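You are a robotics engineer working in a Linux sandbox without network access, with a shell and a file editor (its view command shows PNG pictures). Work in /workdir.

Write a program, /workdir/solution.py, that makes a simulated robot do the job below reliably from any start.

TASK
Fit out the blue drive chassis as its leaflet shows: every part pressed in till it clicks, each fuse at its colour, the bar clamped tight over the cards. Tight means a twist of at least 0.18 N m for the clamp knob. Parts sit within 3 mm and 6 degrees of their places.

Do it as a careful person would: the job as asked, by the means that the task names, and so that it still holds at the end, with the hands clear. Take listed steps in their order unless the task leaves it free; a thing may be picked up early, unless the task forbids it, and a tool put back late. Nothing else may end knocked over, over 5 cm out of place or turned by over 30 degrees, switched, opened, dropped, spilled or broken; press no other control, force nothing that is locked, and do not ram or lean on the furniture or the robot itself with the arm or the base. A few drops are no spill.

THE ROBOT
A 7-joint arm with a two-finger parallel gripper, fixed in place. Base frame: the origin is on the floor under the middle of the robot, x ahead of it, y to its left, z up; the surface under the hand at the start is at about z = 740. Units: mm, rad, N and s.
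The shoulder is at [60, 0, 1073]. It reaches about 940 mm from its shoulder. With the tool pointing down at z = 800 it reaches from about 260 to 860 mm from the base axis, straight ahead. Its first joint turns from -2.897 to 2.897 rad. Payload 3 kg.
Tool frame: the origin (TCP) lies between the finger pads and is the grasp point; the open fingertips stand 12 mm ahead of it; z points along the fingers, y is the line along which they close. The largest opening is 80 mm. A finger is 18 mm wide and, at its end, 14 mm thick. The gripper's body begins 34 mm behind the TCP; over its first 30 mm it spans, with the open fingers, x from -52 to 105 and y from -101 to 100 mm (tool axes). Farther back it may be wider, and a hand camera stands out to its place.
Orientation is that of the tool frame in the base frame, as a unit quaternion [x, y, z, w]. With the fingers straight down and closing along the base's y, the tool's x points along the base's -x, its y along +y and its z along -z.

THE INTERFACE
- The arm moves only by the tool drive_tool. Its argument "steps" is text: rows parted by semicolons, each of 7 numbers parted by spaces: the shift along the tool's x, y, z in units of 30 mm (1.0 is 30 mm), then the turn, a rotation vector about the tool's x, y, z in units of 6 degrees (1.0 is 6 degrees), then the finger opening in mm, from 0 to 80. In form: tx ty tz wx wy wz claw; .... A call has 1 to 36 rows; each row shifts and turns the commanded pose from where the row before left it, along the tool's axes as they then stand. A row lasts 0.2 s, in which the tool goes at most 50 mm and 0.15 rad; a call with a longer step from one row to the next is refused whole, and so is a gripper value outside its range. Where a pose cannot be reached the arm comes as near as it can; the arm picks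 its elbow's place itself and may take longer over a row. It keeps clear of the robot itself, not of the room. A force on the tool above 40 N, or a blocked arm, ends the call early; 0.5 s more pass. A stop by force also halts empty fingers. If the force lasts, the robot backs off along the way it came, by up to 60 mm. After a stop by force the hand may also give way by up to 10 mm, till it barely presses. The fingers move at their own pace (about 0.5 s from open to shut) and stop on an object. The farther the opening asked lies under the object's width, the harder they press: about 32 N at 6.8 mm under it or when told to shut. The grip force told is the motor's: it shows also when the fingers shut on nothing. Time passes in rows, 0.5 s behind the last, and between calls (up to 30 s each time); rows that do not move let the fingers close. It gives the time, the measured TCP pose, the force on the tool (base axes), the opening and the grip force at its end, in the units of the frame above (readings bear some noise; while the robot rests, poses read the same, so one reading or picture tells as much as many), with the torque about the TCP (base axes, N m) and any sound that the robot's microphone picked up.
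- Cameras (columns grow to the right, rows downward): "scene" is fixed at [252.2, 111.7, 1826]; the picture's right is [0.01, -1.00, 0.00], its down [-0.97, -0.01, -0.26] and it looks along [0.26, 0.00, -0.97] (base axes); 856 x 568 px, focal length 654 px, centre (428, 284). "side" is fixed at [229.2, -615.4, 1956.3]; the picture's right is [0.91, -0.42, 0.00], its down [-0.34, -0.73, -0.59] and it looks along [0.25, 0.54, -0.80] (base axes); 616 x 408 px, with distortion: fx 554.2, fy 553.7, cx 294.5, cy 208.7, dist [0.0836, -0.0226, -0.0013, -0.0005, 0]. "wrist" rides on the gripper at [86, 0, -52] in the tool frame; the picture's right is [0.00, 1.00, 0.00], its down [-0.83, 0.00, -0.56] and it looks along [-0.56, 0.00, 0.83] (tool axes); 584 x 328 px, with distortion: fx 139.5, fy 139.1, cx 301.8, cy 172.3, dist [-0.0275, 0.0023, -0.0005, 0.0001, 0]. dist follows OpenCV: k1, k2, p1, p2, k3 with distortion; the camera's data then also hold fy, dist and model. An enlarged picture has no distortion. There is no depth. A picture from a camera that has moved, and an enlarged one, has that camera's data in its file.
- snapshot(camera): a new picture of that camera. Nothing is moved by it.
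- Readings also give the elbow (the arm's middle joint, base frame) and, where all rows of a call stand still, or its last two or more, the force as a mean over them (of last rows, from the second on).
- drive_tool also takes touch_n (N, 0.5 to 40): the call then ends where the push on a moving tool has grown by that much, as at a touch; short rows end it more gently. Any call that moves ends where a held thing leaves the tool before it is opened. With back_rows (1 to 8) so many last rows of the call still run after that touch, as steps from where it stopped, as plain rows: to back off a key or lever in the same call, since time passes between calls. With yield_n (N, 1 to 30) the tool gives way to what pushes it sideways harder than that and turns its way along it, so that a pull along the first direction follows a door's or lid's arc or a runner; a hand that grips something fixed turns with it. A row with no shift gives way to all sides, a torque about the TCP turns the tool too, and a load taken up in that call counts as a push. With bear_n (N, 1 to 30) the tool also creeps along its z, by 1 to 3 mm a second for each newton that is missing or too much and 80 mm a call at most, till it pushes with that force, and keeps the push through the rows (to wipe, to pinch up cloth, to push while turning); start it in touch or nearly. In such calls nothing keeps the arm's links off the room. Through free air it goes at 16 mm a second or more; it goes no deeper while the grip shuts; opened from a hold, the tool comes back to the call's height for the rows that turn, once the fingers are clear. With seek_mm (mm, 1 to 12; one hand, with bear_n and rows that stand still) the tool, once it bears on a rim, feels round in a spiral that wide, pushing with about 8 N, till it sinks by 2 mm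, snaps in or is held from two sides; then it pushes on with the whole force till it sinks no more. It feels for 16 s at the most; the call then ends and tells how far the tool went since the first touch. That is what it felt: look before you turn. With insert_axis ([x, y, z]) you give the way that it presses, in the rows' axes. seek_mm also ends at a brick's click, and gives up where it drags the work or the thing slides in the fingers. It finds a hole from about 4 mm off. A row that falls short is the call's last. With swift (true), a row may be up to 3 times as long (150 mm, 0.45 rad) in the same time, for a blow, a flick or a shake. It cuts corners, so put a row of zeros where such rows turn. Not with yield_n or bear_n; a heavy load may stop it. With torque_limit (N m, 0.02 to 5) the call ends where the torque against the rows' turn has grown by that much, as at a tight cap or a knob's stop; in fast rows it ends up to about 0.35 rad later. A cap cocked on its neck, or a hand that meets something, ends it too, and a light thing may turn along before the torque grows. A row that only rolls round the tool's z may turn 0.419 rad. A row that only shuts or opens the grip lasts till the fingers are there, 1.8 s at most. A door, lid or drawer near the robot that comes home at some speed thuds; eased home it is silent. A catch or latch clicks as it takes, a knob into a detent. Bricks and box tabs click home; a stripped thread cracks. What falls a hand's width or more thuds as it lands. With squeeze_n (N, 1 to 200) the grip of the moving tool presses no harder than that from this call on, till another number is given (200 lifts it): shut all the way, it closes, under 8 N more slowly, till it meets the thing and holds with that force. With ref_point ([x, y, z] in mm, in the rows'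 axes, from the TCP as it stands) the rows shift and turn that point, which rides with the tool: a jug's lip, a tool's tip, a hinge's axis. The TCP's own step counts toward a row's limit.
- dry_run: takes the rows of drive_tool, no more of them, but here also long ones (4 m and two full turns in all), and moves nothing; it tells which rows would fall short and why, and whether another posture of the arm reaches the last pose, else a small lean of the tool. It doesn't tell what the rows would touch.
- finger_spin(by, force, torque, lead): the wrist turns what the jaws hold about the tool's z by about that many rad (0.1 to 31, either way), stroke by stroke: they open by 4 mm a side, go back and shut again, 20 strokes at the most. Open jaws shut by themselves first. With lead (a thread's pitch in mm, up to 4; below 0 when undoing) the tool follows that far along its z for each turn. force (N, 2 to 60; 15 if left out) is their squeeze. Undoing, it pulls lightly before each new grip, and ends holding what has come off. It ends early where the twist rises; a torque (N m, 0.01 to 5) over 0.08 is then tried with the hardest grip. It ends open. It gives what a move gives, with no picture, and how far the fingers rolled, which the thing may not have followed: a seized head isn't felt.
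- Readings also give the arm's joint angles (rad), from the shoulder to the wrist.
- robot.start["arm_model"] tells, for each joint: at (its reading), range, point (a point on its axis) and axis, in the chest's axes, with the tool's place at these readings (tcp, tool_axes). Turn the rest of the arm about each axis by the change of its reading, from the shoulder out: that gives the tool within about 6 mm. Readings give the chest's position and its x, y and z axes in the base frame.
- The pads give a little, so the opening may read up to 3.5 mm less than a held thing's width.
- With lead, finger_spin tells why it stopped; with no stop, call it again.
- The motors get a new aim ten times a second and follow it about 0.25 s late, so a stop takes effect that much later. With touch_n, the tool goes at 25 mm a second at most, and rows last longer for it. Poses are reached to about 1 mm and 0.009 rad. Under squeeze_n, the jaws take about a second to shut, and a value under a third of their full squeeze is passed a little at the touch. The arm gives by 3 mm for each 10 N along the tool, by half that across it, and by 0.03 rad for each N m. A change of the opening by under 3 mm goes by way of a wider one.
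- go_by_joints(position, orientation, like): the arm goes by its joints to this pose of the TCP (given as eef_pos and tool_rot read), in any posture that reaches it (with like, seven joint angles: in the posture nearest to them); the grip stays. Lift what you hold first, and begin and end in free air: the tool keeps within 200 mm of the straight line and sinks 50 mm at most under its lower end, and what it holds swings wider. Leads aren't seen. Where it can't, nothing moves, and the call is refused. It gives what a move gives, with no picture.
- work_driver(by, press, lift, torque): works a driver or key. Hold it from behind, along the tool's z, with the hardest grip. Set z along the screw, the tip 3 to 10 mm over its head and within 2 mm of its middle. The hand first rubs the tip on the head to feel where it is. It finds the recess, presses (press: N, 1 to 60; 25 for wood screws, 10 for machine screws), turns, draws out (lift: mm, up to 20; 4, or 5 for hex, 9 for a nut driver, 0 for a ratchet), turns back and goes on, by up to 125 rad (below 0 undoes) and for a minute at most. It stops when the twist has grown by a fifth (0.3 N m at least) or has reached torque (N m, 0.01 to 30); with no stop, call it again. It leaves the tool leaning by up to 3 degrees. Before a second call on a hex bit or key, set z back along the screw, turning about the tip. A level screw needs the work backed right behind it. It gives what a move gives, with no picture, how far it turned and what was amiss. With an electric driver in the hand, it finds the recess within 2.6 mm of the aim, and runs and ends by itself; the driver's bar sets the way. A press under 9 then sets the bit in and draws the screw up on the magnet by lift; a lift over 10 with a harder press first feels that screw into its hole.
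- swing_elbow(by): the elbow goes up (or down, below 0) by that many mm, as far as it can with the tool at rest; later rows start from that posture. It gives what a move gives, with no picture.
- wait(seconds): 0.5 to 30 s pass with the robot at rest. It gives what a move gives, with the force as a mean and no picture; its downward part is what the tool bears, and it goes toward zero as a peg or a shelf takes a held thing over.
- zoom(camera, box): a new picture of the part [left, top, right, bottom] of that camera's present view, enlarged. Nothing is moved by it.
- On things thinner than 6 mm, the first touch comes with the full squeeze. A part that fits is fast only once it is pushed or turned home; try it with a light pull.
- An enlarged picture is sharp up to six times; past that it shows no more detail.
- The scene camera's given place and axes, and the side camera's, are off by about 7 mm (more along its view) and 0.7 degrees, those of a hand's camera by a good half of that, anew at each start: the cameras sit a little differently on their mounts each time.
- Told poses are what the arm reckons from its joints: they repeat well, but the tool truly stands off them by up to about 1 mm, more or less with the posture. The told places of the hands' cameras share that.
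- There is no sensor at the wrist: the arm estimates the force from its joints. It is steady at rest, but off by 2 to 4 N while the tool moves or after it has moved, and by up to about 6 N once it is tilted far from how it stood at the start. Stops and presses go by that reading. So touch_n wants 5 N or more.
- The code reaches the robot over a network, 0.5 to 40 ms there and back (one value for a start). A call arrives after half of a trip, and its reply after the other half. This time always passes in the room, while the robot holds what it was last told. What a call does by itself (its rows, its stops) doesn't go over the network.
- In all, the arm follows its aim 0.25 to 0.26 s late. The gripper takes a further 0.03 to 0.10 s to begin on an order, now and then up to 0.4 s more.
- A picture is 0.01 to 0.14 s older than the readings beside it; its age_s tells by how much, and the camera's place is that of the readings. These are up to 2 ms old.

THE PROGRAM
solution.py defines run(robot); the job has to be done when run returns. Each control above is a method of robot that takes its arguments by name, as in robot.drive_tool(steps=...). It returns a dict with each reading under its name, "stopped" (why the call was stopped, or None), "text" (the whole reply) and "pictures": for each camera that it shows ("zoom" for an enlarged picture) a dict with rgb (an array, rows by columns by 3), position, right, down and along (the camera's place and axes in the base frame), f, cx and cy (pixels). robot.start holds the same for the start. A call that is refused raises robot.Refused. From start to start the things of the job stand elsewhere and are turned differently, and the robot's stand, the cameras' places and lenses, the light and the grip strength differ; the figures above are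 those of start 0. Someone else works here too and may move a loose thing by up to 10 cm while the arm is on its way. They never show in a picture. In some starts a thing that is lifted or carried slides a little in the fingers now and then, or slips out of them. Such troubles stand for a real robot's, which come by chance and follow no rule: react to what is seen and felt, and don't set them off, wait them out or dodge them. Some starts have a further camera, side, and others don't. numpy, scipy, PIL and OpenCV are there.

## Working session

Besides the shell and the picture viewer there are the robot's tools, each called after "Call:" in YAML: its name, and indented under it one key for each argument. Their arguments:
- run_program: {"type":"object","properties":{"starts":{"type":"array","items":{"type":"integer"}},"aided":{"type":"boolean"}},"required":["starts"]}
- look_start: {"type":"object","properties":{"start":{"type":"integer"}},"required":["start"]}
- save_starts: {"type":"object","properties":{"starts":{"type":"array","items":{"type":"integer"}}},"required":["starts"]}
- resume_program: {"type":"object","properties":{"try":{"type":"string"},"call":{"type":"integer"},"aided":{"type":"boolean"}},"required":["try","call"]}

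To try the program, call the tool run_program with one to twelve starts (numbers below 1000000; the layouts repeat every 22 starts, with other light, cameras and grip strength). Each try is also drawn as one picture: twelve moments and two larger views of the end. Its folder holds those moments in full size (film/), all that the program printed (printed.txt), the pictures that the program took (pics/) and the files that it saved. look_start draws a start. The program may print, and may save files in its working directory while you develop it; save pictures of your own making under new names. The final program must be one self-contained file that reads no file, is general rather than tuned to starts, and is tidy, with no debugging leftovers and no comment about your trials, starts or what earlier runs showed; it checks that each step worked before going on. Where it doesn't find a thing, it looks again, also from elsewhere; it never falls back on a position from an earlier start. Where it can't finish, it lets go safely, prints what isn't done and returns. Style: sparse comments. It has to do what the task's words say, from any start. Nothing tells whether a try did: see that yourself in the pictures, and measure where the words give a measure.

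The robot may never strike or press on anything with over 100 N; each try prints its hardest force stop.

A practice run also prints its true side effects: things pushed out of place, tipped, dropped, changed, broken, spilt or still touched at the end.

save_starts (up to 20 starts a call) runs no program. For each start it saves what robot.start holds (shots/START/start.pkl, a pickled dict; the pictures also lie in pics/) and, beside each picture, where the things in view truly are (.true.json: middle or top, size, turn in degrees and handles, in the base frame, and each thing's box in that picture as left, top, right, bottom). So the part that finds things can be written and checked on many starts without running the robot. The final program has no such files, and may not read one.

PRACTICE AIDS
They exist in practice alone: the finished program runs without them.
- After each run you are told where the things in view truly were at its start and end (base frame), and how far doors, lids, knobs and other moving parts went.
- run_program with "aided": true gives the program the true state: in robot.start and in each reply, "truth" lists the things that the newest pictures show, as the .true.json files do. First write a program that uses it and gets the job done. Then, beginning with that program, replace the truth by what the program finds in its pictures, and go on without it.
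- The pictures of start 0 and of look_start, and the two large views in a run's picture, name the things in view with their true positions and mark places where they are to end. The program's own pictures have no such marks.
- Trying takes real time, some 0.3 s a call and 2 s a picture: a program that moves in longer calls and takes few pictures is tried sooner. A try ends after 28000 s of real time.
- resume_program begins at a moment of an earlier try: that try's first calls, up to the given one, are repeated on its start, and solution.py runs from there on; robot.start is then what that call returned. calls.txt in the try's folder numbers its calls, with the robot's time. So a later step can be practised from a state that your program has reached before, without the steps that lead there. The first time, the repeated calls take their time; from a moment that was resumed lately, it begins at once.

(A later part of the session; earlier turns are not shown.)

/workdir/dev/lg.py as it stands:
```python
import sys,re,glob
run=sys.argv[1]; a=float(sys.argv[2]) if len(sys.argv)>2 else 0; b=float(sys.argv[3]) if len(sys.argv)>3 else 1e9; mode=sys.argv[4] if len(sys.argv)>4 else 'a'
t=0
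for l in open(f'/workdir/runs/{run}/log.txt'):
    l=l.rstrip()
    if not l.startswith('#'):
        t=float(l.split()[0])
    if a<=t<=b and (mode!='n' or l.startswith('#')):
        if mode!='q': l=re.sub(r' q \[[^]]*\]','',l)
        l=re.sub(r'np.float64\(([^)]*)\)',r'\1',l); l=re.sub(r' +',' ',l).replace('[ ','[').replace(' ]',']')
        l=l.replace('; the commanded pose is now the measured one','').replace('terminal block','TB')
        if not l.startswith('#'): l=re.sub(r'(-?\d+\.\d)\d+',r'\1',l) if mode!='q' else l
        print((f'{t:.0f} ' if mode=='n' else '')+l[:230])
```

View /workdir/runs/051_start114/film.png

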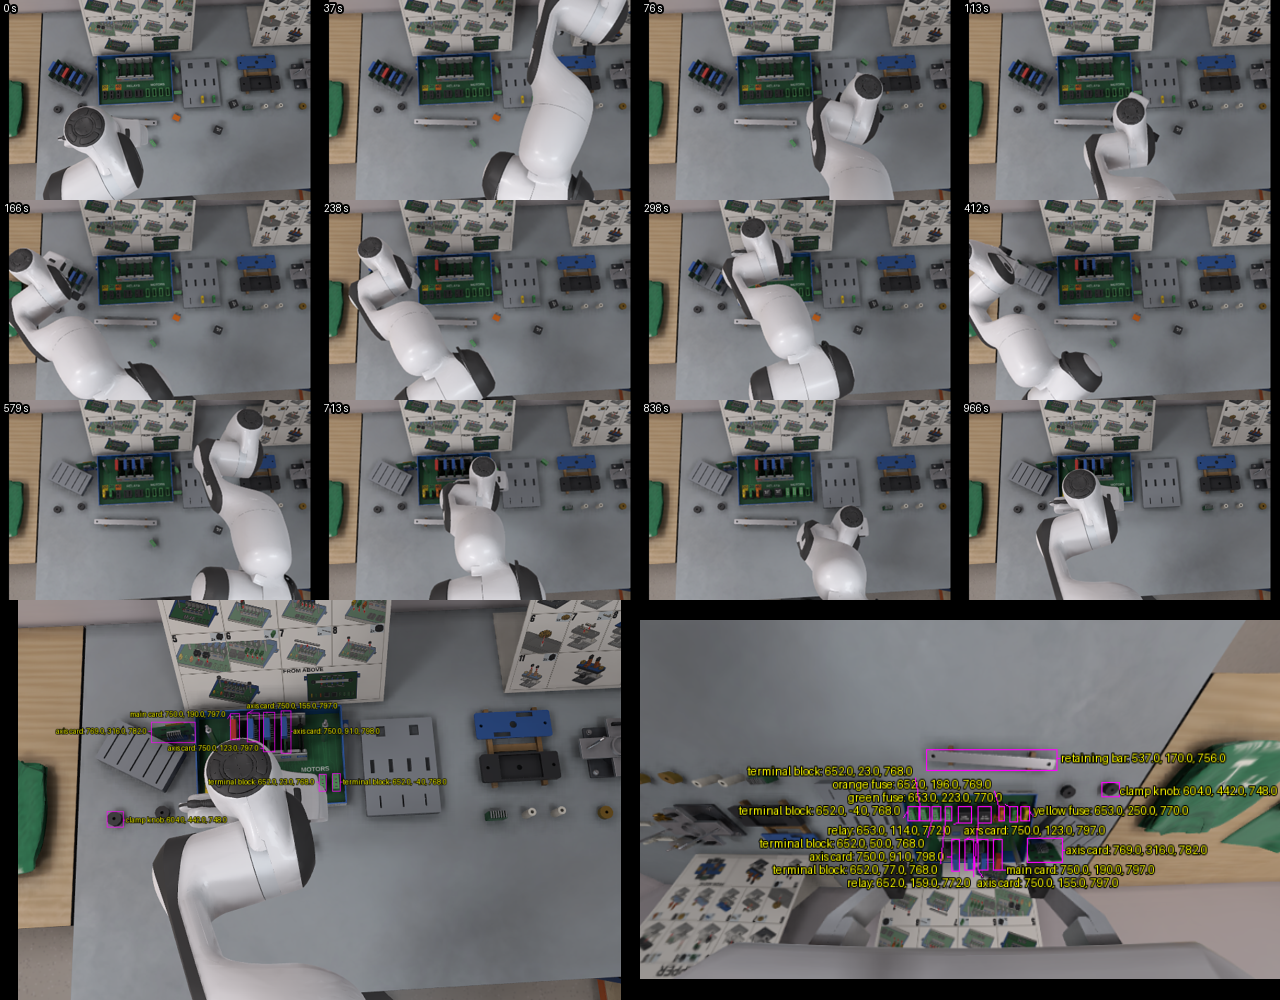

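```bash
cd /workdir; python3 dev/lg.py 051_start114 225 420 a | cut -c1-200
```

```text
225.9 [40.9 64.2 96.6] tilt [0.3 -2.3] yaw 0.0 err [-0.6 0.3 3.0] F [0.4, -1.6, 1.4] Tz 0.0 w 11.6 24.8 the tool went since the first touch: [-1.2, 0.4, -4.4] heard: snap stopped in row 2: it sank and
# sought to -0.47 True
226.9 [41.4 64.3 95.7] tilt [0.3 -2.3] yaw 0.0 err [0.5 0.1 -0.9] F [1.1, -0.8, 0.3] Tz 0.0 w 15.5 0.0
228.4 [41.2 64.3 120.4] tilt [0.3 -2.3] yaw 0.0 err [0.3 0.2 -0.2] F [0.2, -0.8, 0.6] Tz 0.0 w 15.5 0.0
# DONE main card 34.3
# plan axis card [-5.63 210.28 80.76] cost 4.39 home True tilt 0.0 opening 16.39 [-0. 0. -2.15]
233.6 [41.0 64.1 157.7] tilt [0.3 -2.3] yaw 0.0 err [0.0 0.0 -1.4] F [1.0, -1.7, -0.1] Tz 0.1 w 15.5 0.0
236.1 [-5.3 210.2 119.2] tilt [-0.1 0.0] yaw -29.0 err [0.2 0.0 0.0] F [1.9, -1.0, 0.7] Tz 0.0 w 16.5 0.2
# sight 57 axis card [-0.38 -0.09 -0.05 0.06 0.11 0.22] 155 0.81
236.8 [-5.1 210.8 105.9] tilt [-0.0 -0.0] yaw -29.0 err [0.8 0.5 0.8] F [1.0, -1.7, 1.4] Tz 0.0 w 16.5 0.0
237.6 [-6.0 210.9 104.8] tilt [-0.0 0.1] yaw -29.0 err [0.4 0.9 0.2] F [0.6, -1.0, 1.1] Tz 0.0 w 16.5 0.1
238.3 [-6.4 209.7 104.8] tilt [-0.1 0.0] yaw -29.0 err [0.0 0.0 0.0] F [0.0, -0.1, 0.6] Tz -0.0 w 16.5 0.0
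239.0 [-6.1 210.8 104.7] tilt [-0.1 0.0] yaw -29.0 err [0.0 0.8 -0.2] F [0.1, -1.2, 0.6] Tz 0.0 w 16.5 0.2
239.7 [-6.1 210.7 104.6] tilt [-0.0 0.1] yaw -29.0 err [-0. 1. -0.5] F [-0.1, -1.7, 0.8] Tz 0.0 w 16.5 0.0
240.4 [-6.0 209.7 104.6] tilt [-0.0 0.1] yaw -29.0 err [0.0 0.2 -0.8] F [0.3, -1.9, 1.0] Tz 0.0 w 16.5 0.0
241.1 [-6.1 209.8 106.1] tilt [-0.0 -0.0] yaw -29.0 err [-0.1 -0.0 0.3] F [0.6, -1.1, 1.1] Tz -0.0 w 16.5 0.0
241.8 [-5.2 210.9 104.7] tilt [-0.1 0.0] yaw -29.0 err [0.7 0.7 -0.4] F [0.5, -1.4, 0.4] Tz 0.0 w 16.5 0.1
243.2 [-4.8 211.6 101.1] tilt [0.3 -0.1] yaw -28.9 err [1.1 1.4 13.3] F [0.6, -1.1, 1.7] Tz -0.0 w 16.5 0.2 stopped in row 4: the force on the tool changed by as much as was asked; the commanded pose 
244.5 [-4.8 211.3 100.9] tilt [0.5 -0.2] yaw -28.7 err [1.1 1.1 13.1] F [0.3, -0.3, 2.5] Tz 0.0 w 16.6 0.0 stopped in row 3: the force on the tool changed by as much as was asked; the commanded pose n
245.7 [-5.1 211.2 100.9] tilt [0.3 -0.0] yaw -28.7 err [0.8 1.0 13.1] F [0.2, -1.5, 1.1] Tz -0.0 w 16.5 0.1 stopped in row 3: the force on the tool changed by as much as was asked; the commanded pose 
246.6 [-5.4 210.1 101.] tilt [0.3 -0.0] yaw -28.7 err [0.5 -0.0 0.1] F [0.2, -1.9, 0.3] Tz 0.0 w 16.5 0.0
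247.9 [-5.5 210.4 127.8] tilt [0.0 0.2] yaw -28.7 err [0.4 0.2 -0.4] F [0.3, -1.1, 0.9] Tz 0.0 w 16.5 0.1
# TROUBLE the fingers did not get hold of the axis card
249.6 [74.7 166.8 256.6] tilt [-0.0 0.1] yaw -30.0 err [-0.1 -0.0 -0.9] F [1.7, -0.4, 0.9] Tz 0.0 w 79.8 0.0
251.4 [-55.9 167.2 221.4] tilt [-0.0 -0.0] yaw -30.0 err [0.5 0.4 0.2] F [1.6, -1.6, 0.5] Tz 0.0 w 79.8 0.1
255.0 [38.2 159.5 220.9] tilt [0.1 0.2] yaw 59.9 err [0.4 0.1 -0.2] F [1.0, -0.7, 1.1] Tz -0.1 w 79.8 0.2
# examine [-5.63 210.28 80.76] [('axis card', 0.78, 0.02)] [58, 60, 59]
259.0 [60.1 221.7 219.7] tilt [-0.1 0.3] yaw 119.8 err [0.3 -0.1 -0.8] F [1.2, -1.6, 0.4] Tz -0.1 w 79.8 0.0
260.2 [60.3 222.1 219.5] tilt [-0.0 0.1] yaw 119.8 err [0.4 0.2 -0.7] F [0.2, -0.5, 0.1] Tz -0.0 w 79.8 0.1 out of reach, approached as far as the arm can: row 1
266.0 [35.6 260.5 220.] tilt [-0.0 0.1] yaw -60.2 err [-0.3 0.8 -0.5] F [0.6, -1.2, 0.4] Tz 0.0 w 79.8 0.1
267.3 [35.9 260.6 219.7] tilt [-0.1 0.0] yaw -60.0 err [0.0 0.6 -0.6] F [0.4, -1.3, 0.9] Tz 0.1 w 79.8 0.1 out of reach, approached as far as the arm can: row 1
# examine [-5.95 209.78 80.09] [('axis card', 0.76, 0.03), ('axis card', 0.76, 0)] [58, 61, 60, 62, 59]
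# found axis card [-6.04 209.8 80.37] up [0. 0.06 1.] yaw -28.96 merit 0.76
# plan axis card [8.89 236.41 80.79] cost 2.44 home True tilt 0.0 opening 17.46 [-0. 0. -3.15]
272.5 [9.1 236.1 119.3] tilt [0.1 0.3] yaw -28.9 err [0.2 -0.2 0.0] F [0.3, -1.4, 0.4] Tz -0.0 w 17.4 0.1
# sight 63 axis card [-0.33 -0.9 0.01 0.43 -0. 0.05] 153 0.87
273.3 [7.9 236.5 106.] tilt [0.1 -0.2] yaw -28.9 err [-0.2 0.7 0.8] F [1.7, -0.6, 0.4] Tz -0.0 w 17.4 0.0
274.0 [7.5 235.0 104.8] tilt [0.1 -0.2] yaw -28.9 err [-0.7 -0.3 0.1] F [1.3, -0.3, 0.7] Tz -0.0 w 17.4 0.1
274.7 [7.5 236.4 105.] tilt [0.0 -0.2] yaw -28.9 err [-1.1 0.6 0.0] F [0.7, -1.4, 0.4] Tz -0.0 w 17.4 0.1
275.4 [8.9 235.0 104.8] tilt [0.0 -0.2] yaw -28.9 err [-0.1 -0.4 -0.2] F [0.7, 0.0, 0.5] Tz -0.0 w 17.4 0.1
276.1 [8.5 236.3 104.7] tilt [0.0 -0.2] yaw -28.9 err [-0.0 0.4 -0.5] F [0.3, -1.1, 1.1] Tz 0.0 w 17.4 0.2
276.8 [7.7 235.4 106.] tilt [0.1 -0.2] yaw -28.9 err [-0.6 -0.1 0.4] F [0.7, -0.8, 0.7] Tz 0.1 w 17.4 0.0
277.6 [8.6 236.2 104.7] tilt [0.0 -0.2] yaw -28.9 err [-0.0 0.4 -0.4] F [0.9, 0.0, 1.3] Tz 0.0 w 17.4 0.1
278.3 [7.8 235.5 105.] tilt [0.0 -0.2] yaw -28.9 err [-0.5 -0.0 -0.3] F [1.2, -0.7, 0.4] Tz 0.0 w 17.4 0.1
279.6 [7.7 235.9 86.9] tilt [0.0 -0.2] yaw -28.9 err [-0.6 0.3 -0.0] F [0.6, -1.0, 1.4] Tz 0.0 w 17.4 0.0
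280.7 [7.8 236.1 86.9] tilt [0.1 -0.2] yaw -28.9 err [-0.5 0.5 -0.0] F [0.8, -0.3, 0.9] Tz 0.0 w 11.6 24.9
283.4 [7.6 235.6 141.] tilt [0.0 -0.2] yaw -28.9 err [-0.7 0.1 0.0] F [0.9, -1.1, 1.2] Tz -0.1 w 11.3 25.2
284.3 [7.6 235.6 140.8] tilt [0.0 -0.2] yaw -28.9 err [-0.7 0.1 -0.1] F [1.6, -1.8, 0.9] Tz -0.1 w 11.3 24.7
# in hand 64 axis card [-0.06 0.01 5.34 -0.37 -0.25 0.05] merit 0.65 moved 5.55
# deliver 0.0 True [41.5 32. 99.] 0.0 0.38
287.8 [41.2 32.2 154.9] tilt [-0.2 0.2] yaw -0.1 err [0.2 0.2 -0.3] F [0.2, -1.5, 0.9] Tz 0.0 w 11.3 24.7
# in hand 65 axis card [-0.02 0.17 -0.01 0.09 0.14 -0.38] merit 0.74 moved 0.4
# chassis [0.34 -0.43 -0.56 0.06 0.03 -0.07] 0.71
288.6 [40.8 30.6 154.6] tilt [-0.3 0.3] yaw -0.7 err [-0.5 -0.6 -0.5] F [0.2, -0.3, 0.0] Tz -0.0 w 11.3 25.2
289.3 [42.0 31.9 155.4] tilt [-0.3 0.3] yaw -0.7 err [-0.0 0.1 -0.0] F [0.0, -1.0, 0.7] Tz -0.1 w 11.3 24.8
290.4 [42.3 32.0 144.9] tilt [-0.3 0.3] yaw -0.7 err [0.2 0.2 -0.1] F [1.4, -0.6, -0.1] Tz 0.0 w 11.3 24.9
291.1 [42.2 32.0 144.8] tilt [-0.3 0.3] yaw -0.7 err [0.3 0.5 -0.1] F [1.4, -0.8, -0.1] Tz 0.0 w 11.3 24.8
291.8 [42.2 32.0 144.8] tilt [-0.3 0.3] yaw -0.7 err [0.5 0.9 -0.0] F [1.6, -0.9, 0.1] Tz 0.0 w 11.3 25.3
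292.6 [41.0 30.9 144.8] tilt [-0.3 0.3] yaw -0.7 err [-0.4 0.1 0.0] F [1.1, -0.2, 1.2] Tz 0.0 w 11.3 25.2
293.3 [41.8 30.7 144.3] tilt [-0.3 0.3] yaw -0.7 err [-0.2 -0.4 -0.4] F [1.2, -0.9, 1.2] Tz -0.1 w 11.3 24.8
294.0 [42.0 31.8 144.6] tilt [-0.3 0.3] yaw -0.7 err [-0.1 0.2 -0.3] F [1.6, -1.5, 0.3] Tz -0.0 w 11.3 24.9
294.7 [42.0 31.8 144.5] tilt [-0.3 0.3] yaw -0.7 err [-0.0 0.4 -0.5] F [1.5, -1.9, 0.5] Tz 0.0 w 11.3 24.9
295.4 [42.0 31.8 144.6] tilt [-0.3 0.3] yaw -0.7 err [-0.0 0.6 -0.5] F [1.4, -1.6, 0.3] Tz 0.0 w 11.3 24.8
297.9 [41.9 31.5 104.7] tilt [-0.4 0.4] yaw -0.7 err [-0.1 0.3 7.5] F [-5.3, -0.9, 14.6] Tz 0.1 w 11.3 25.2
# pushed to 3.99 False
305.1 [40.3 30.1 100.7] tilt [0.7 -3.2] yaw 0.0 err [-1.7 -1.0 3.5] F [0.5, 0.3, 1.3] Tz 0.0 w 11.3 24.9 the tool went since the first touch: [-1.7, -2.0, -4.0] heard: snap stopped in row 2: it sank a
# sought to 0.04 True
306.0 [40.3 30.1 100.6] tilt [0.7 -3.2] yaw 0.0 err [0. -0. -0.1] F [0.2, -0.1, 1.6] Tz 0.1 w 14.3 0.0
307.3 [40.5 29.7 120.2] tilt [0.7 -3.2] yaw 0.0 err [0.2 -0.1 -0.3] F [1.8, -1.7, 0.5] Tz -0.0 w 14.3 0.0
# DONE axis card 44.0
# plan axis card [-6.04 209.8 80.37] cost 3.24 home True tilt 15.0 opening 24.79 [-0.12 0. -1.87]
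311.3 [40.6 29.2 160.2] tilt [0.9 -3.3] yaw -0.1 err [0.2 -0.6 -0.3] F [1.3, -0.4, 0.8] Tz -0.0 w 14.3 0.0
314.2 [-5.9 209.8 120.2] tilt [7.3 13.1] yaw -29.1 err [0.1 0.0 -0.6] F [1.3, -1.2, 0.2] Tz 0.0 w 25.3 0.1
# sight 66 axis card [-0.1 -0.36 0.06 -0.17 -0.26 0.2] 179 0.91
315.0 [-6.0 210.0 106.9] tilt [6.8 13.1] yaw -28.7 err [0.3 0.5 0.0] F [-0.1, -0.7, 1.0] Tz 0.0 w 25.3 0.0
316.3 [-6.3 209.7 87.5] tilt [6.8 13.1] yaw -28.7 err [0.0 0.2 -0.1] F [0.5, -1.5, 0.2] Tz 0.0 w 25.3 0.1
317.4 [-6.2 209.8 87.6] tilt [6.8 13.1] yaw -28.7 err [0.1 0.3 -0.0] F [0.7, -1.3, 0.1] Tz 0.0 w 11.6 25.0
320.1 [-6.3 209.4 142.2] tilt [6.8 13.1] yaw -28.7 err [0.0 -0.1 0.5] F [-0.2, -0.5, -1.2] Tz -0.1 w 11.6 25.3
321.0 [-6.3 209.5 142.] tilt [6.8 13.2] yaw -28.7 err [0.0 -0.0 0.3] F [-0.5, -0.8, -0.8] Tz -0.1 w 11.6 25.4
# in hand 67 axis card [0.03 0.2 -0.36 -0.3 0.34 0.21] merit 0.62 moved 0.98
# deliver 2.19 True [41.5 0. 99.] 0.0 14.78
324.7 [40.9 -0.3 150.8] tilt [-0.2 15.0] yaw 0.0 err [-0.3 -0.1 0.1] F [-0.2, -0.9, -0.1] Tz 0.0 w 11.6 25.0
# in hand 68 axis card [-0.07 -0.07 -0.01 -0.57 -0.16 0.04] merit 0.67 moved 0.86
# chassis [-0.02 -0.54 -0.27 0.06 -0. 0.21] 0.68
325.6 [41.0 -0.4 151.1] tilt [-0.8 15.0] yaw 0.3 err [-0.2 0.1 0.4] F [-1.0, -1.7, -1.0] Tz -0.0 w 11.6 25.3
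326.7 [41.0 -0.4 140.7] tilt [-0.8 15.0] yaw 0.3 err [-0.2 0.1 0.3] F [0.3, -2.0, 0.5] Tz 0.0 w 11.6 24.0
327.4 [41.0 -0.4 140.4] tilt [-0.8 15.0] yaw 0.3 err [-0.4 0.2 0.2] F [0.1, -2.7, 0.8] Tz 0.0 w 11.6 24.8
328.1 [42.1 -0.3 140.4] tilt [-0.8 15.0] yaw 0.3 err [0.4 0.3 0.2] F [0.2, -1.6, 0.8] Tz 0.0 w 11.6 24.9
328.8 [41.0 -1.0 140.2] tilt [-0.8 15.0] yaw 0.3 err [-0.2 -0.1 0.0] F [-0.2, -1.0, 0.3] Tz 0.0 w 11.6 24.8
329.5 [41.0 -0.6 140.0] tilt [-0.8 15.0] yaw 0.3 err [-0.4 -0.0 -0.2] F [0.3, -1.2, 0.3] Tz 0.0 w 11.6 24.8
330.2 [41.9 -0.6 140.5] tilt [-0.8 15.0] yaw 0.3 err [0.2 -0.1 0.0] F [0.2, 0.2, -0.1] Tz 0.1 w 11.6 25.0
331.0 [41.9 -0.5 140.8] tilt [-0.8 15.0] yaw 0.3 err [0.5 -0.0 0.4] F [-0.2, 0.4, 0.7] Tz 0.1 w 11.6 25.1
331.7 [40.9 -0.7 140.9] tilt [-0.8 15.0] yaw 0.3 err [-0.1 -0.2 0.7] F [-0.9, -1.1, 1.0] Tz -0.0 w 11.6 25.0
334.2 [42.0 0.0 100.1] tilt [-0.8 15.0] yaw 0.3 err [1. 0.5 7.9] F [-2.1, -2.5, 12.7] Tz 0.0 w 11.4 24.7
# pushed to 3.73 False
341.1 [41.4 -1.5 96.1] tilt [0.6 12.5] yaw 0.3 err [0.4 -1.0 3.9] F [-0.3, -0.9, 1.8] Tz 0.0 w 11.4 25.1 the tool went since the first touch: [-0.7, -1.5, -4.1] heard: snap stopped in row 2: it sank a
# sought to -0.26 True
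342.1 [41.4 -1.5 96.0] tilt [0.6 12.5] yaw 0.4 err [0. -0. -0.1] F [-0.3, -0.5, 1.4] Tz 0.0 w 14.4 0.0
343.6 [41.0 -1.2 121.1] tilt [0.6 12.5] yaw 0.3 err [-0.4 0.6 -0.3] F [0.2, -0.7, 1.2] Tz -0.0 w 14.4 0.1
# DONE axis card 47.5
# plan axis card [38.04 288.7 80.61] cost 4.74 home True tilt 7.44 opening 52.0 [-0. -2.6 -2.35]
345.8 [41.3 -1.6 159.2] tilt [0.6 12.5] yaw 0.3 err [-0.1 0.2 -0.8] F [-0.1, -1.1, 0.6] Tz 0.0 w 14.4 0.1
349.5 [36.8 286.4 119.4] tilt [6.4 -3.7] yaw 61.0 err [0.2 0.2 -0.6] F [0.1, -1.7, 1.1] Tz 0.1 w 52.4 0.0
# sight 69 axis card [0.62 0.69 0.12 0.1 0.03 -0.22] 270 0.81
350.2 [38.0 286.4 107.3] tilt [6.4 -3.7] yaw 61.0 err [0.5 -0.0 1.1] F [0.1, -1.6, 1.4] Tz 0.0 w 52.4 0.1
351.6 [38.0 286.4 88.0] tilt [6.4 -3.7] yaw 61.0 err [0.5 -0.0 0.6] F [1.0, -1.0, 0.3] Tz 0.1 w 52.4 0.1
352.7 [38.0 286.1 87.3] tilt [6.4 -3.8] yaw 60.7 err [0.5 -0.3 -0.0] F [0.0, -0.9, 0.9] Tz 0.0 w 39.5 24.5
355.4 [37.9 286.4 141.4] tilt [6.4 -3.8] yaw 60.7 err [0.4 -0.0 0.0] F [0.6, -1.5, 0.6] Tz -0.0 w 0.0 0.0
# TROUBLE the axis card slipped out of the fingers
358.9 [-26.9 332.1 277.7] tilt [0.1 -0.0] yaw 150.1 err [0.0 -0.3 0.0] F [1.0, -1.8, 0.8] Tz -0.0 w 80.0 0.0
360.0 [-27.0 333.4 277.1] tilt [0.1 -0.0] yaw 150.1 err [-0.0 1.0 -0.5] F [0.9, -1.8, 1.7] Tz 0.0 w 80.0 0.0 out of reach, approached as far as the arm can: row 1
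362.7 [-22.2 267.2 241.2] tilt [0.0 -0.0] yaw 90.0 err [-0.3 0.5 -0.0] F [0.6, -0.6, -1.0] Tz 0.0 w 80.0 0.1
366.9 [5.1 308.3 241.2] tilt [0.0 -0.2] yaw -30.1 err [-0.0 0.6 -0.0] F [-0.4, -1.1, 1.4] Tz 0.0 w 80.0 0.0
# confirm axis card [39.37 289.01 100.92] -0.59
# examine [39.37 289.01 100.92] [('axis card', -0.03, 0.13)] [70, 71, 72]
369.5 [8.6 245.7 270.4] tilt [0.0 -0.2] yaw -30.1 err [-0.1 0.1 -0.2] F [1.2, -0.1, 0.2] Tz 0.0 w 80.0 0.0
373.1 [82.8 178.7 233.2] tilt [-0.0 0.0] yaw 59.7 err [0.0 -0.0 0.2] F [0.5, -1.3, 1.0] Tz 0.0 w 80.0 0.1
375.4 [-92.4 211.9 194.3] tilt [3.5 -6.2] yaw 30.0 err [0.0 0.0 -0.2] F [0.9, -1.0, 0.9] Tz 0.0 w 80.0 0.0
378.3 [-93.1 364.7 194.0] tilt [-3.6 -6.1] yaw -30.1 err [0.2 0.0 -0.6] F [0.0, -0.8, 1.1] Tz 0.1 w 80.0 0.1
# spots blue [[60, 157, 13], [57, 175, 18], [102, 139, 40], [60, 199, 12], [-90, 151, 24], [42, 157, 25]]
381.3 [108.7 81.8 190.1] tilt [0. 0.2] yaw -60.0 err [-0.6 -0.9 0.3] F [0.7, -1.0, 0.8] Tz -0.0 w 80.0 0.1
383.3 [9.6 113.5 153.7] tilt [-0.2 0.1] yaw -30.0 err [0.0 -0.0 0.2] F [1.1, -1.6, 1.7] Tz 0.0 w 80.0 0.1
385.0 [72.1 221.2 153.4] tilt [-0.2 0.0] yaw -30.1 err [0.5 -0. -0.0] F [1.0, -1.5, 1.2] Tz 0.0 w 80.0 0.1
# examine [60.37 157.01 13.] [('axis card', -0.12, 0.07)] [77, 79, 78]
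# examine [57.37 175.01 17.55] [('axis card', -0.24, 0.0)] [77, 79, 78]
389.6 [108.1 53.0 217.3] tilt [0.2 -0.0] yaw -90.1 err [-0.3 -0.7 0.5] F [0.4, -0.7, 1.4] Tz -0.0 w 80.0 0.1
395.6 [102.6 100.2 179.5] tilt [-0.1 -0.0] yaw 90.0 err [-0.5 0.1 -0.9] F [1.6, -1.1, 1.0] Tz 0.1 w 80.0 0.0
398.5 [52.6 181.8 179.3] tilt [0.0 -0.2] yaw 29.8 err [0.2 0.8 -1.1] F [0.1, -0.9, 2.0] Tz -0.1 w 80.0 0.0
# examine [102.37 139.01 40.05] [('axis card', -0.28, 0.03)] [80, 82, 81]
# examine [60.37 199.01 11.65] [('axis card', -0.07, 0.04)] [79, 78, 81]
401.8 [-8.4 193.3 199.9] tilt [0.0 -0.2] yaw 29.9 err [-0.1 0.4 -1.2] F [0.8, -1.4, 1.2] Tz -0.0 w 80.0 0.2
403.6 [-139.1 192.9 164.0] tilt [0.0 -0.2] yaw 29.9 err [0.4 0.0 -0.7] F [0.8, -1.1, 1.1] Tz 0.1 w 80.0 0.0
405.6 [-46.6 99.8 164.7] tilt [0.1 -0.0] yaw 59.9 err [-0.4 -0.3 -0.0] F [0.4, -0.8, 1.2] Tz 0.0 w 80.0 0.1
# examine [-89.63 151.01 24.38] [('axis card', -0.47, 0.01)] [83, 84, 85]
# examine [42.37 157.01 24.81] [('axis card', 0.0, 0.03)] [77, 79, 78]
# plan axis card [52.5 314.99 80.58] cost 4.45 home True tilt 15.28 opening 23.8 [-2.07 0. -1.42]
411.9 [50.5 314.7 121.8] tilt [-5.0 -14.2] yaw -29.4 err [0.4 -0.2 -0.1] F [1.0, -1.2, 1.6] Tz 0.0 w 23.6 0.1
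# sight 86 axis card [0.16 -0.85 -0.1 0.53 -0.33 0.14] 155 0.88
412.8 [50.9 313.4 108.6] tilt [-5.2 -14.7] yaw -29.4 err [1.0 -0.6 0.7] F [1.8, -0.8, 0.2] Tz 0.2 w 23.6 0.0
413.5 [50.0 314.7 107.4] tilt [-5.2 -14.7] yaw -29.4 err [0.8 0.2 0.0] F [0.6, -0.1, 1.6] Tz 0.0 w 23.6 0.1
414.8 [50.9 315.1 87.0] tilt [-5.2 -14.7] yaw -29.4 err [1.2 -0.0 -0.5] F [1.3, -1.4, 1.4] Tz 0.2 w 23.6 0.1
415.9 [50.8 315.0 87.4] tilt [-4.8 -15.1] yaw -29.6 err [1.1 -0.1 -0.1] F [1.2, -1.5, 1.2] Tz 0.1 w 11.6 25.0
418.6 [50.4 315.1 141.3] tilt [-4.9 -15.] yaw -29.6 err [0.7 -0.1 -0.2] F [0.3, -1.2, 0.3] Tz -0.0 w 11.6 24.5
419.5 [50.4 315.1 141.1] tilt [-4.9 -15.] yaw -29.6 err [0.7 -0.1 -0.4] F [0.8, -1.2, -0.2] Tz 0.0 w 11.4 24.7
# in hand 87 axis card [-0.19 -0.14 -0.55 0.41 -0.58 -0.44] merit 0.7 moved 1.4
# deliver 2.14 True [41.5 -32. 99.] 0.0 14.61
```

```bash
cd /workdir; ls; wc -l src/*; ls runs | tail -8; cat build.sh
```

```text
build.sh
dev
grid.py
mont.py
pics
runs
shots
solution.py
src
start0
zm.sh
   213 src/10_geometry.py
   180 src/20_models.py
   270 src/30_vision.py
   138 src/35_parts.py
   267 src/40_finding.py
    96 src/45_ground.py
   211 src/50_arm.py
   151 src/55_scene.py
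   170 src/60_cell.py
   165 src/65_finder.py
   280 src/70_planner.py
   275 src/80_hand.py
   236 src/90_job.py
  2652 total
047_start95
048_start95
049_start95
050_start73
051_start110
051_start112
051_start113
051_start114
#!/bin/bash
cd /workdir
if [ "$1" = dev ]; then cat src/[0-9]*.py $2 > solution.py; else cat src/[0-9]*.py | grep -v '#dbg$' > solution.py; fi
cat src/[0-9]*.py > dev/sol.py
python3 -c "import solution" && wc -l solution.py
```

```bash
cd /workdir; cat src/40_finding.py
```

```text
# ---------------------------------------------------------------- finding things

FAR = 2000.


def disc(radius):
    return cv2.getStructuringElement(cv2.MORPH_ELLIPSE, (2 * int(round(radius)) + 1,) * 2)


def edge_map(pictures, points):
    """Edges that the pictures agree on at a level grid of points, as doubled directions."""
    total, count = 0, 0
    for picture in pictures:
        tone = picture.read(picture.smooth, points)
        dx, dy = (cv2.Sobel(tone, cv2.CV_32F, *order) / 8 for order in ((0, 1), (1, 0)))
        doubled = np.dstack([(dx * dx - dy * dy).sum(2), 2 * (dx * dy).sum(2)])
        seen = picture.inside(picture.project(points), 3)[..., None]
        total, count = total + seen * doubled / (norm(doubled, axis=2, keepdims=True) + .03), count + seen
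    return (total / (count + .5)).astype(np.float32)


def spot_flat(shape, level, pictures, points, yaws):
    """The place of a flat thing, by the edges of its top."""
    spots, along, *_ = shape.samples
    on_top = spots[:, 2] > spots[:, 2].max() - .5

    def template(yaw, step):
        half = int(norm(spots, axis=1).max() / step) + 4
        patch = np.zeros((2 * half + 1, 2 * half + 1, 2), np.float32)
        i, j, _ = (apply(turn(Z, yaw), spots[on_top]) / step + half).round().astype(int).T
        x, y, _ = apply(turn(Z, yaw), along[on_top]).T
        np.add.at(patch, (i, j), -np.column_stack([x * x - y * y, 2 * x * y]))
        return cv2.GaussianBlur(patch, (0, 0), 1)

    edges = edge_map(pictures, points * (1, 1, 0) + level * Z)
    edges[CHASSIS.solids[2].outside(points * (1, 1, 0)) < 6] = 0
    _, T = best_match(edges, template, points * (1, 1, 0), yaws)
    return shift(z=level - spots[:, 2].max()) @ T


def clue_maps(kind, point, picture, others):
    """Round a point of a picture: how well each pixel suits an outline, an inner edge or the inside."""
    half = int(norm(kind.shape.corners - kind.middle, axis=1).max()) + 28
    scale, centre = picture.scale(point), picture.project(point)
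    pixels = (centre + scale * grid(-half, half + 1, -half, half + 1, 1)[..., :2]).astype(np.float32)
    blur = max(.45 * scale, .1)
    tone = sample(cv2.GaussianBlur(picture.smooth, (0, 0), blur), pixels)
    colour = sample(cv2.GaussianBlur(picture.mask(*kind.colours), (0, 0), blur), pixels)
    colour = cv2.morphologyEx(colour, cv2.MORPH_CLOSE, disc(3))
    rays = picture.rays(pixels)
    depth = first_hit([*others, *picture.hand], picture.eye, rays.reshape(-1, 3)).reshape(pixels.shape[:2])
    hidden = (depth < picture.f / scale - 6) | ~picture.inside(pixels)
    slopes = [cv2.Sobel(tone, cv2.CV_32F, *order) / 8 for order in ((0, 1), (1, 0))]
    rims, inner = [], []
    for x, y in ring(0, 0, 1, 16):
        edge = norm(x * slopes[0] + y * slopes[1], axis=2)
        edge = cv2.GaussianBlur(edge / (edge + .2), (0, 0), 1)
        inside, outside = (ndimage.shift(colour, (way * x, way * y), order=1, mode="nearest") for way in (2, -2))
        rims.append(.7 * edge + .6 * inside - .4 * outside)
        inner.append(.4 * edge + .6 * colour)
    maps = np.array(rims + inner + [.6 * colour])
    maps[:, hidden] = .35
    return maps, centre, scale


def rough_poses(kind, point, pictures, others, floors):
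    """The poses near a point that suit the pictures best: some upright, some lying, some leaning."""
    attitudes = kind.attitudes
    spots, along, first, second = (np.einsum("nij,pj->npi", attitudes[:, :3, :3], v) for v in kind.outline)
    heights = apply(attitudes, kind.middle)[:, 2]
    views = []
    for picture in pictures:
        maps, centre, scale = clue_maps(kind, point, picture, others)
        sight, size = unit(picture.eye - point), maps.shape[1]
        flat = np.array([picture.project(point + axis) - centre for axis in (X, Y, Z)]) / scale
        a, b = first @ sight, second @ sight
        normal = (along @ flat)[..., ::-1] * (1, -1)
        normal *= np.sign((normal * ((first + second) @ flat)).sum(-1, keepdims=True))
        layer = (np.arctan2(normal[..., 1], normal[..., 0]) * 8 / np.pi).round().astype(int) % 16
        layer = np.where(a * b < 0, layer, np.where(a > 0, layer + 16, 32))
        weight = np.where(a * b < 0, 1, .35).astype(np.float32)
        cells = ((picture.project(point + spots) - centre) / scale).round().astype(int) + size // 2
        index = (layer * size + cells[..., 0]) * size + cells[..., 1]
        views.append((maps.ravel(), index, weight / weight.sum(1)[:, None], flat, size))

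    def rate(which, places):
        total = 0
        for maps, index, weight, flat, size in views:
            moves = np.clip(((places - point) @ flat).round().astype(int), -25, 25) @ (size, 1)
            total += np.einsum("nmp,np->nm", maps.take(index[which, None] + moves[..., None], mode="clip"), weight[which])
        return total / len(views)

    around = grid(-12, 13, -12, 13, 3).reshape(-1, 3) + point * (1, 1, 0)
    around = np.concatenate([around + floor * Z for floor in floors])
    upright, level = attitudes[:, 2, 2] > .999, abs(attitudes[:, 2, :3]).max(1) > .999
    poses = []
    for group, count in ((upright, 3), (level & ~upright, 6), (~level, 10)):
        which = np.flatnonzero(group)
        places = around + heights[which, None, None] * Z
        for step, kept in ((2, 200), (1.5, 100), (1, 50), (0, 50)):
            scores = np.concatenate([rate(which[i:i + 20], places[i:i + 20]) for i in range(0, len(which), 20)])
            best = np.argsort(-scores.max(1))[:kept]
            which, found = which[best], places[best, scores[best].argmax(1)]
            places = found[:, None] + step * np.array(list(product((-1, 0, 1), repeat=3)))
        for i, place in zip(which, found):
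            T = shift(*place - heights[i] * Z) @ attitudes[i]
            if len(poses) < count and not any(alike(kind, T, other) for other in poses):
                poses.append(T)
    return poses


def alike(kind, A, B):
    """Whether the body fills much the same space in both poses."""
    half = np.array(kind.size) / 2
    corners = apply(inv(A) @ B, kind.shape.solids[0].corners) - kind.middle
    return (abs(corners) - half).max() < 2.6


def paintwork(kind, poses, pictures, others):
    """Above zero where print and holes show as expected, below it where the faces look wrong."""
    total, count = 0, 20
    for T, picture in zip(poses, pictures):
        points, normals, marked = kind.faces
        points, blockers = apply(T, points), [*others, *picture.hand, *kind.shape.placed(T)[1:]]
        seen = (unit(picture.eye - points) @ T[:3, :3] * normals).sum(1) > .35
        seen &= picture.inside(picture.project(points))
        seen[seen] = first_hit(blockers, picture.eye, points[seen] - picture.eye) > 1
        for normal in np.unique(normals[seen], axis=0):
            face = seen & (normals @ normal > 0)
            value = picture.read(picture.tones[2], points[face])
            foreign = np.clip(abs(np.log(value / np.median(value))) / .3 - .5, 0, 1)
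            if kind.colours:
                missing = 1 - picture.read(picture.mask(*kind.colours), points[face])
                foreign = np.maximum(foreign, missing * (.4 if "dark" in kind.colours else 1))
            total += np.where(marked[face], 2 * (foreign - .25), -foreign).sum()
            count += face.sum()
    return total / count


def refine(kind, T, pictures, others, spread=(2, 2, 2, .12, .12, .12), reaches=(2.5, 1.8, 1.2, .8, .7)):
    """The part fitted from a near pose. Its merit is about 0.8 if it is right, and under 0.4 if not."""
    T, poses = fit(kind.shape, T, pictures, spread, reaches, others)
    return Part(kind, T, agreement(kind.shape, poses, pictures, others) + paintwork(kind, poses, pictures, others))


def locate(kind, point, pictures, others, floors=(0,)):
    """The best pose for a part of this kind near the point, and its lead over the lookalikes."""
    def rank(part):
        misfit = abs(apply(part.T, kind.shape.corners)[:, 2].min() - np.array(floors)).min()
        return part.merit + .04 * (abs(part.T[2, :3]).max() > .997) - .03 * np.clip(misfit - 1.5, 0, 4)

    best = max((refine(kind, T, pictures, others) for T in rough_poses(kind, point, pictures, others, floors)), key=rank)
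    flips = [refine(kind, best.T @ turned, pictures, others, reaches=(1.5, 1, .7)) for turned in kind.lookalikes]
    flips.sort(key=rank, reverse=True)
    return flips[0], rank(flips[0]) - rank(flips[1])


def close_merit(kind, T, picture, others=()):
    """How well one close picture bears a pose out. The edges across it count most, as they tell the height."""
    across = abs(visible_edges(kind.shape, T, picture, others)[2][:, 1]) > .7
    if len(across) < 3:
        return 0.
    merit = .4 * paintwork(kind, [T], [picture], others) if kind in SMALL_PARTS else 0
    for which, within, weight in ((across, .5, .7), (~across, .9, .3)):
        merit += weight * support(kind.shape, T, picture, others, within)[which].sum() / (which.sum() + 4)
    return merit


def held_pose(kind, grasp, picture):
    """A held part's merit and pose: as the grasp has it, unless the picture clearly shows otherwise."""
    closing, upward = abs(grasp[:3, 1]), (picture.tool @ inv(grasp))[2, :3] ** 2
    spread = np.r_[.35 + .1 * closing + upward * (1 - closing), .008 + .03 * closing]
    down, crosswise = unit(picture.tool[2, :3] * (-1, 0, -1)), unit(np.cross(apply(inv(picture.tool), picture.eye), Y))

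    def trial(slide, angle, doubt):
        start = picture.tool @ shift(*slide) @ turn(Y, angle) @ inv(grasp)
        T, _ = fit(kind.shape, start, [picture], spread, (2, 1.2, .8, .6))
        return close_merit(kind, T, picture) - doubt, T

    best = trial(0 * Z, 0, 0)
    slides = [(mm * down, 0, .04 + .006 * mm) for mm in (2, 4, 6, 8, 10, 13)]
    others = [(mm * crosswise, angle, .12 + .01 * abs(mm) + .1 * bool(angle) + .002 * abs(angle))
              for mm, angle in product((-5, -2.5, 0, 2.5, 5), range(-28, 29, 7))]
    for slide, angle, doubt in slides + others:
        if best[0] + doubt < .85:
            best = max(best, trial(slide, angle, doubt), key=lambda found: found[0])
    return best


def depth_image(picture, solids):
    """For each pixel, the distance along the view to the nearest solid."""
    pixels = grid(.5, picture.size[0], .5, picture.size[1], 2)[..., :2].swapaxes(0, 1)
    rays = picture.rays(pixels)
    depth = np.minimum(first_hit([*solids, *picture.hand], picture.eye, rays.reshape(-1, 3)), FAR)
    return cv2.resize(depth.reshape(pixels.shape[:2]).astype(np.float32), picture.size, interpolation=cv2.INTER_NEAREST)


def hull(pictures, images, depths, points):
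    """At each point, the mean of the images over the pictures that see it, and how many do."""
    total, count = 0, 0
    for picture, image, depth in zip(pictures, images, depths):
        pixels = picture.project(points)
        seen = picture.inside(pixels, 2) & ((points - picture.eye) @ picture.T[:3, 2] < sample(depth, pixels) + 2)
        total, count = total + seen * sample(image, pixels), count + seen
    return total / np.maximum(count, 1), count


def unexplained(colour, picture, depth):
    """The colour's mask, weakened where the chassis itself or what is fitted there accounts for it."""
    rays = picture.rays(np.dstack(np.meshgrid(*map(np.arange, picture.size))))
    x, y, z = np.moveaxis(picture.eye + depth[..., None] * rays, -1, 0)
    chassis = (np.maximum(abs(x) - 97, abs(y) - 148.3) < 5 * (colour == "blue")) & (depth < FAR)
    board = chassis & (abs(z - BOARD_TOP) < 1.5)
    own = {kind.colours[0]: (abs(x + 24) < 14) & (abs(y - label) < 14) for kind, label in zip(FUSES, FUSE_YS)}
    own["green"] |= ~board & ((y < -38) | (z > SOCKET_TOP + 2))
    weight = np.where(chassis & own.get(colour, ~board), .5, 1).astype(np.float32)
    if colour == "green" and board.any():
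        value = picture.tones[2]
        weight[chassis] *= np.clip(2.5 * value[chassis] / np.median(value[board]) - 2.8, .2, 1)
    return weight * picture.mask(colour)


def blobs(colour, pictures, depths, area, levels):
    """Part-sized patches of a colour that the pictures agree on, as (strength, point), the best first."""
    images = []
    for picture, depth in zip(pictures, depths):
        mask = unexplained(colour, picture, depth)
        closed = cv2.morphologyEx(mask, cv2.MORPH_CLOSE, disc(3 * picture.f / picture.eye[2]))
        lettering = np.clip(closed - mask - .4, 0, 1) * (picture.tones[2] > .8) * (colour == "dark")
        images.append(closed + 2 * cv2.GaussianBlur(lettering, (0, 0), 2))
    layers = []
    for level in levels:
        mean, count = hull(pictures, images, depths, area + level * Z)
        layers.append(cv2.GaussianBlur((mean ** 2 * np.minimum(count, 2) / 2).astype(np.float32), (0, 0), 1.7))
    layers = np.array(layers)
    flat = ndimage.gaussian_filter(layers.max(0) + layers.mean(0), 1) / 2
    strength, found = flat - 1.2 * ndimage.gaussian_filter(flat, 9), []
    while strength.max() > .04:
        i, j = np.unravel_index(strength.argmax(), strength.shape)
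        found.append((strength[i, j], area[i, j] + Z * np.average(levels, weights=layers[:, i, j] ** 2)))
        strength[norm(area - area[i, j], axis=2) < 17] = 0
    return found


def clutter_map(pictures, solids, earlier):
    """Heights of what is neither bare table nor one of the solids; the earlier ones where it is not shown."""
    area = grid(*np.column_stack([Ground.CORNER, Ground.CORNER + Ground.SIZE]).ravel() + 1.5, 4)
    shaded = Ground(solids).under(area, 12) > 12
    shaded = cv2.dilate(shaded.astype(np.uint8), disc(3)) > 0
    vivid, odd, depths = [], [], []
    for picture in pictures:
        (hue, saturation, value), scale = picture.tones, picture.f / picture.eye[2]
        wood = ((abs(hue - 32) < 8) & (abs(saturation - .33) < .15)).astype(np.uint8)
        bare = cv2.dilate(cv2.erode(wood, disc(12 * scale)), disc(17 * scale)) > 0
        for images, foreign in ((vivid, (saturation > .35) & (value > .3)), (odd, (saturation > .13) | (value < .4))):
            images.append(cv2.dilate(cv2.morphologyEx((foreign & ~bare).astype(np.float32), cv2.MORPH_OPEN, disc(1)), disc(1)))
        explained = cv2.erode(depth_image(picture, solids), disc(4 * scale))
        depths.append(np.where(explained < FAR, 0, FAR).astype(np.float32))
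    heights = np.zeros(area.shape[:2], np.float32)
    for level in range(2, 50, 5):
        (sure, count), (likely, _) = (hull(pictures, images, depths, area + level * Z) for images in (vivid, odd))
        heights[(np.where(shaded, sure, likely) > .8) & (count > 1)] = level + 4
    shown = sum(picture.inside(picture.project(area)) for picture in pictures)
    heights = np.where(shown < 2, np.minimum(earlier[::4, ::4], 55), heights)
    return cv2.resize(heights, Ground.SIZE[::-1], interpolation=cv2.INTER_NEAREST)
```

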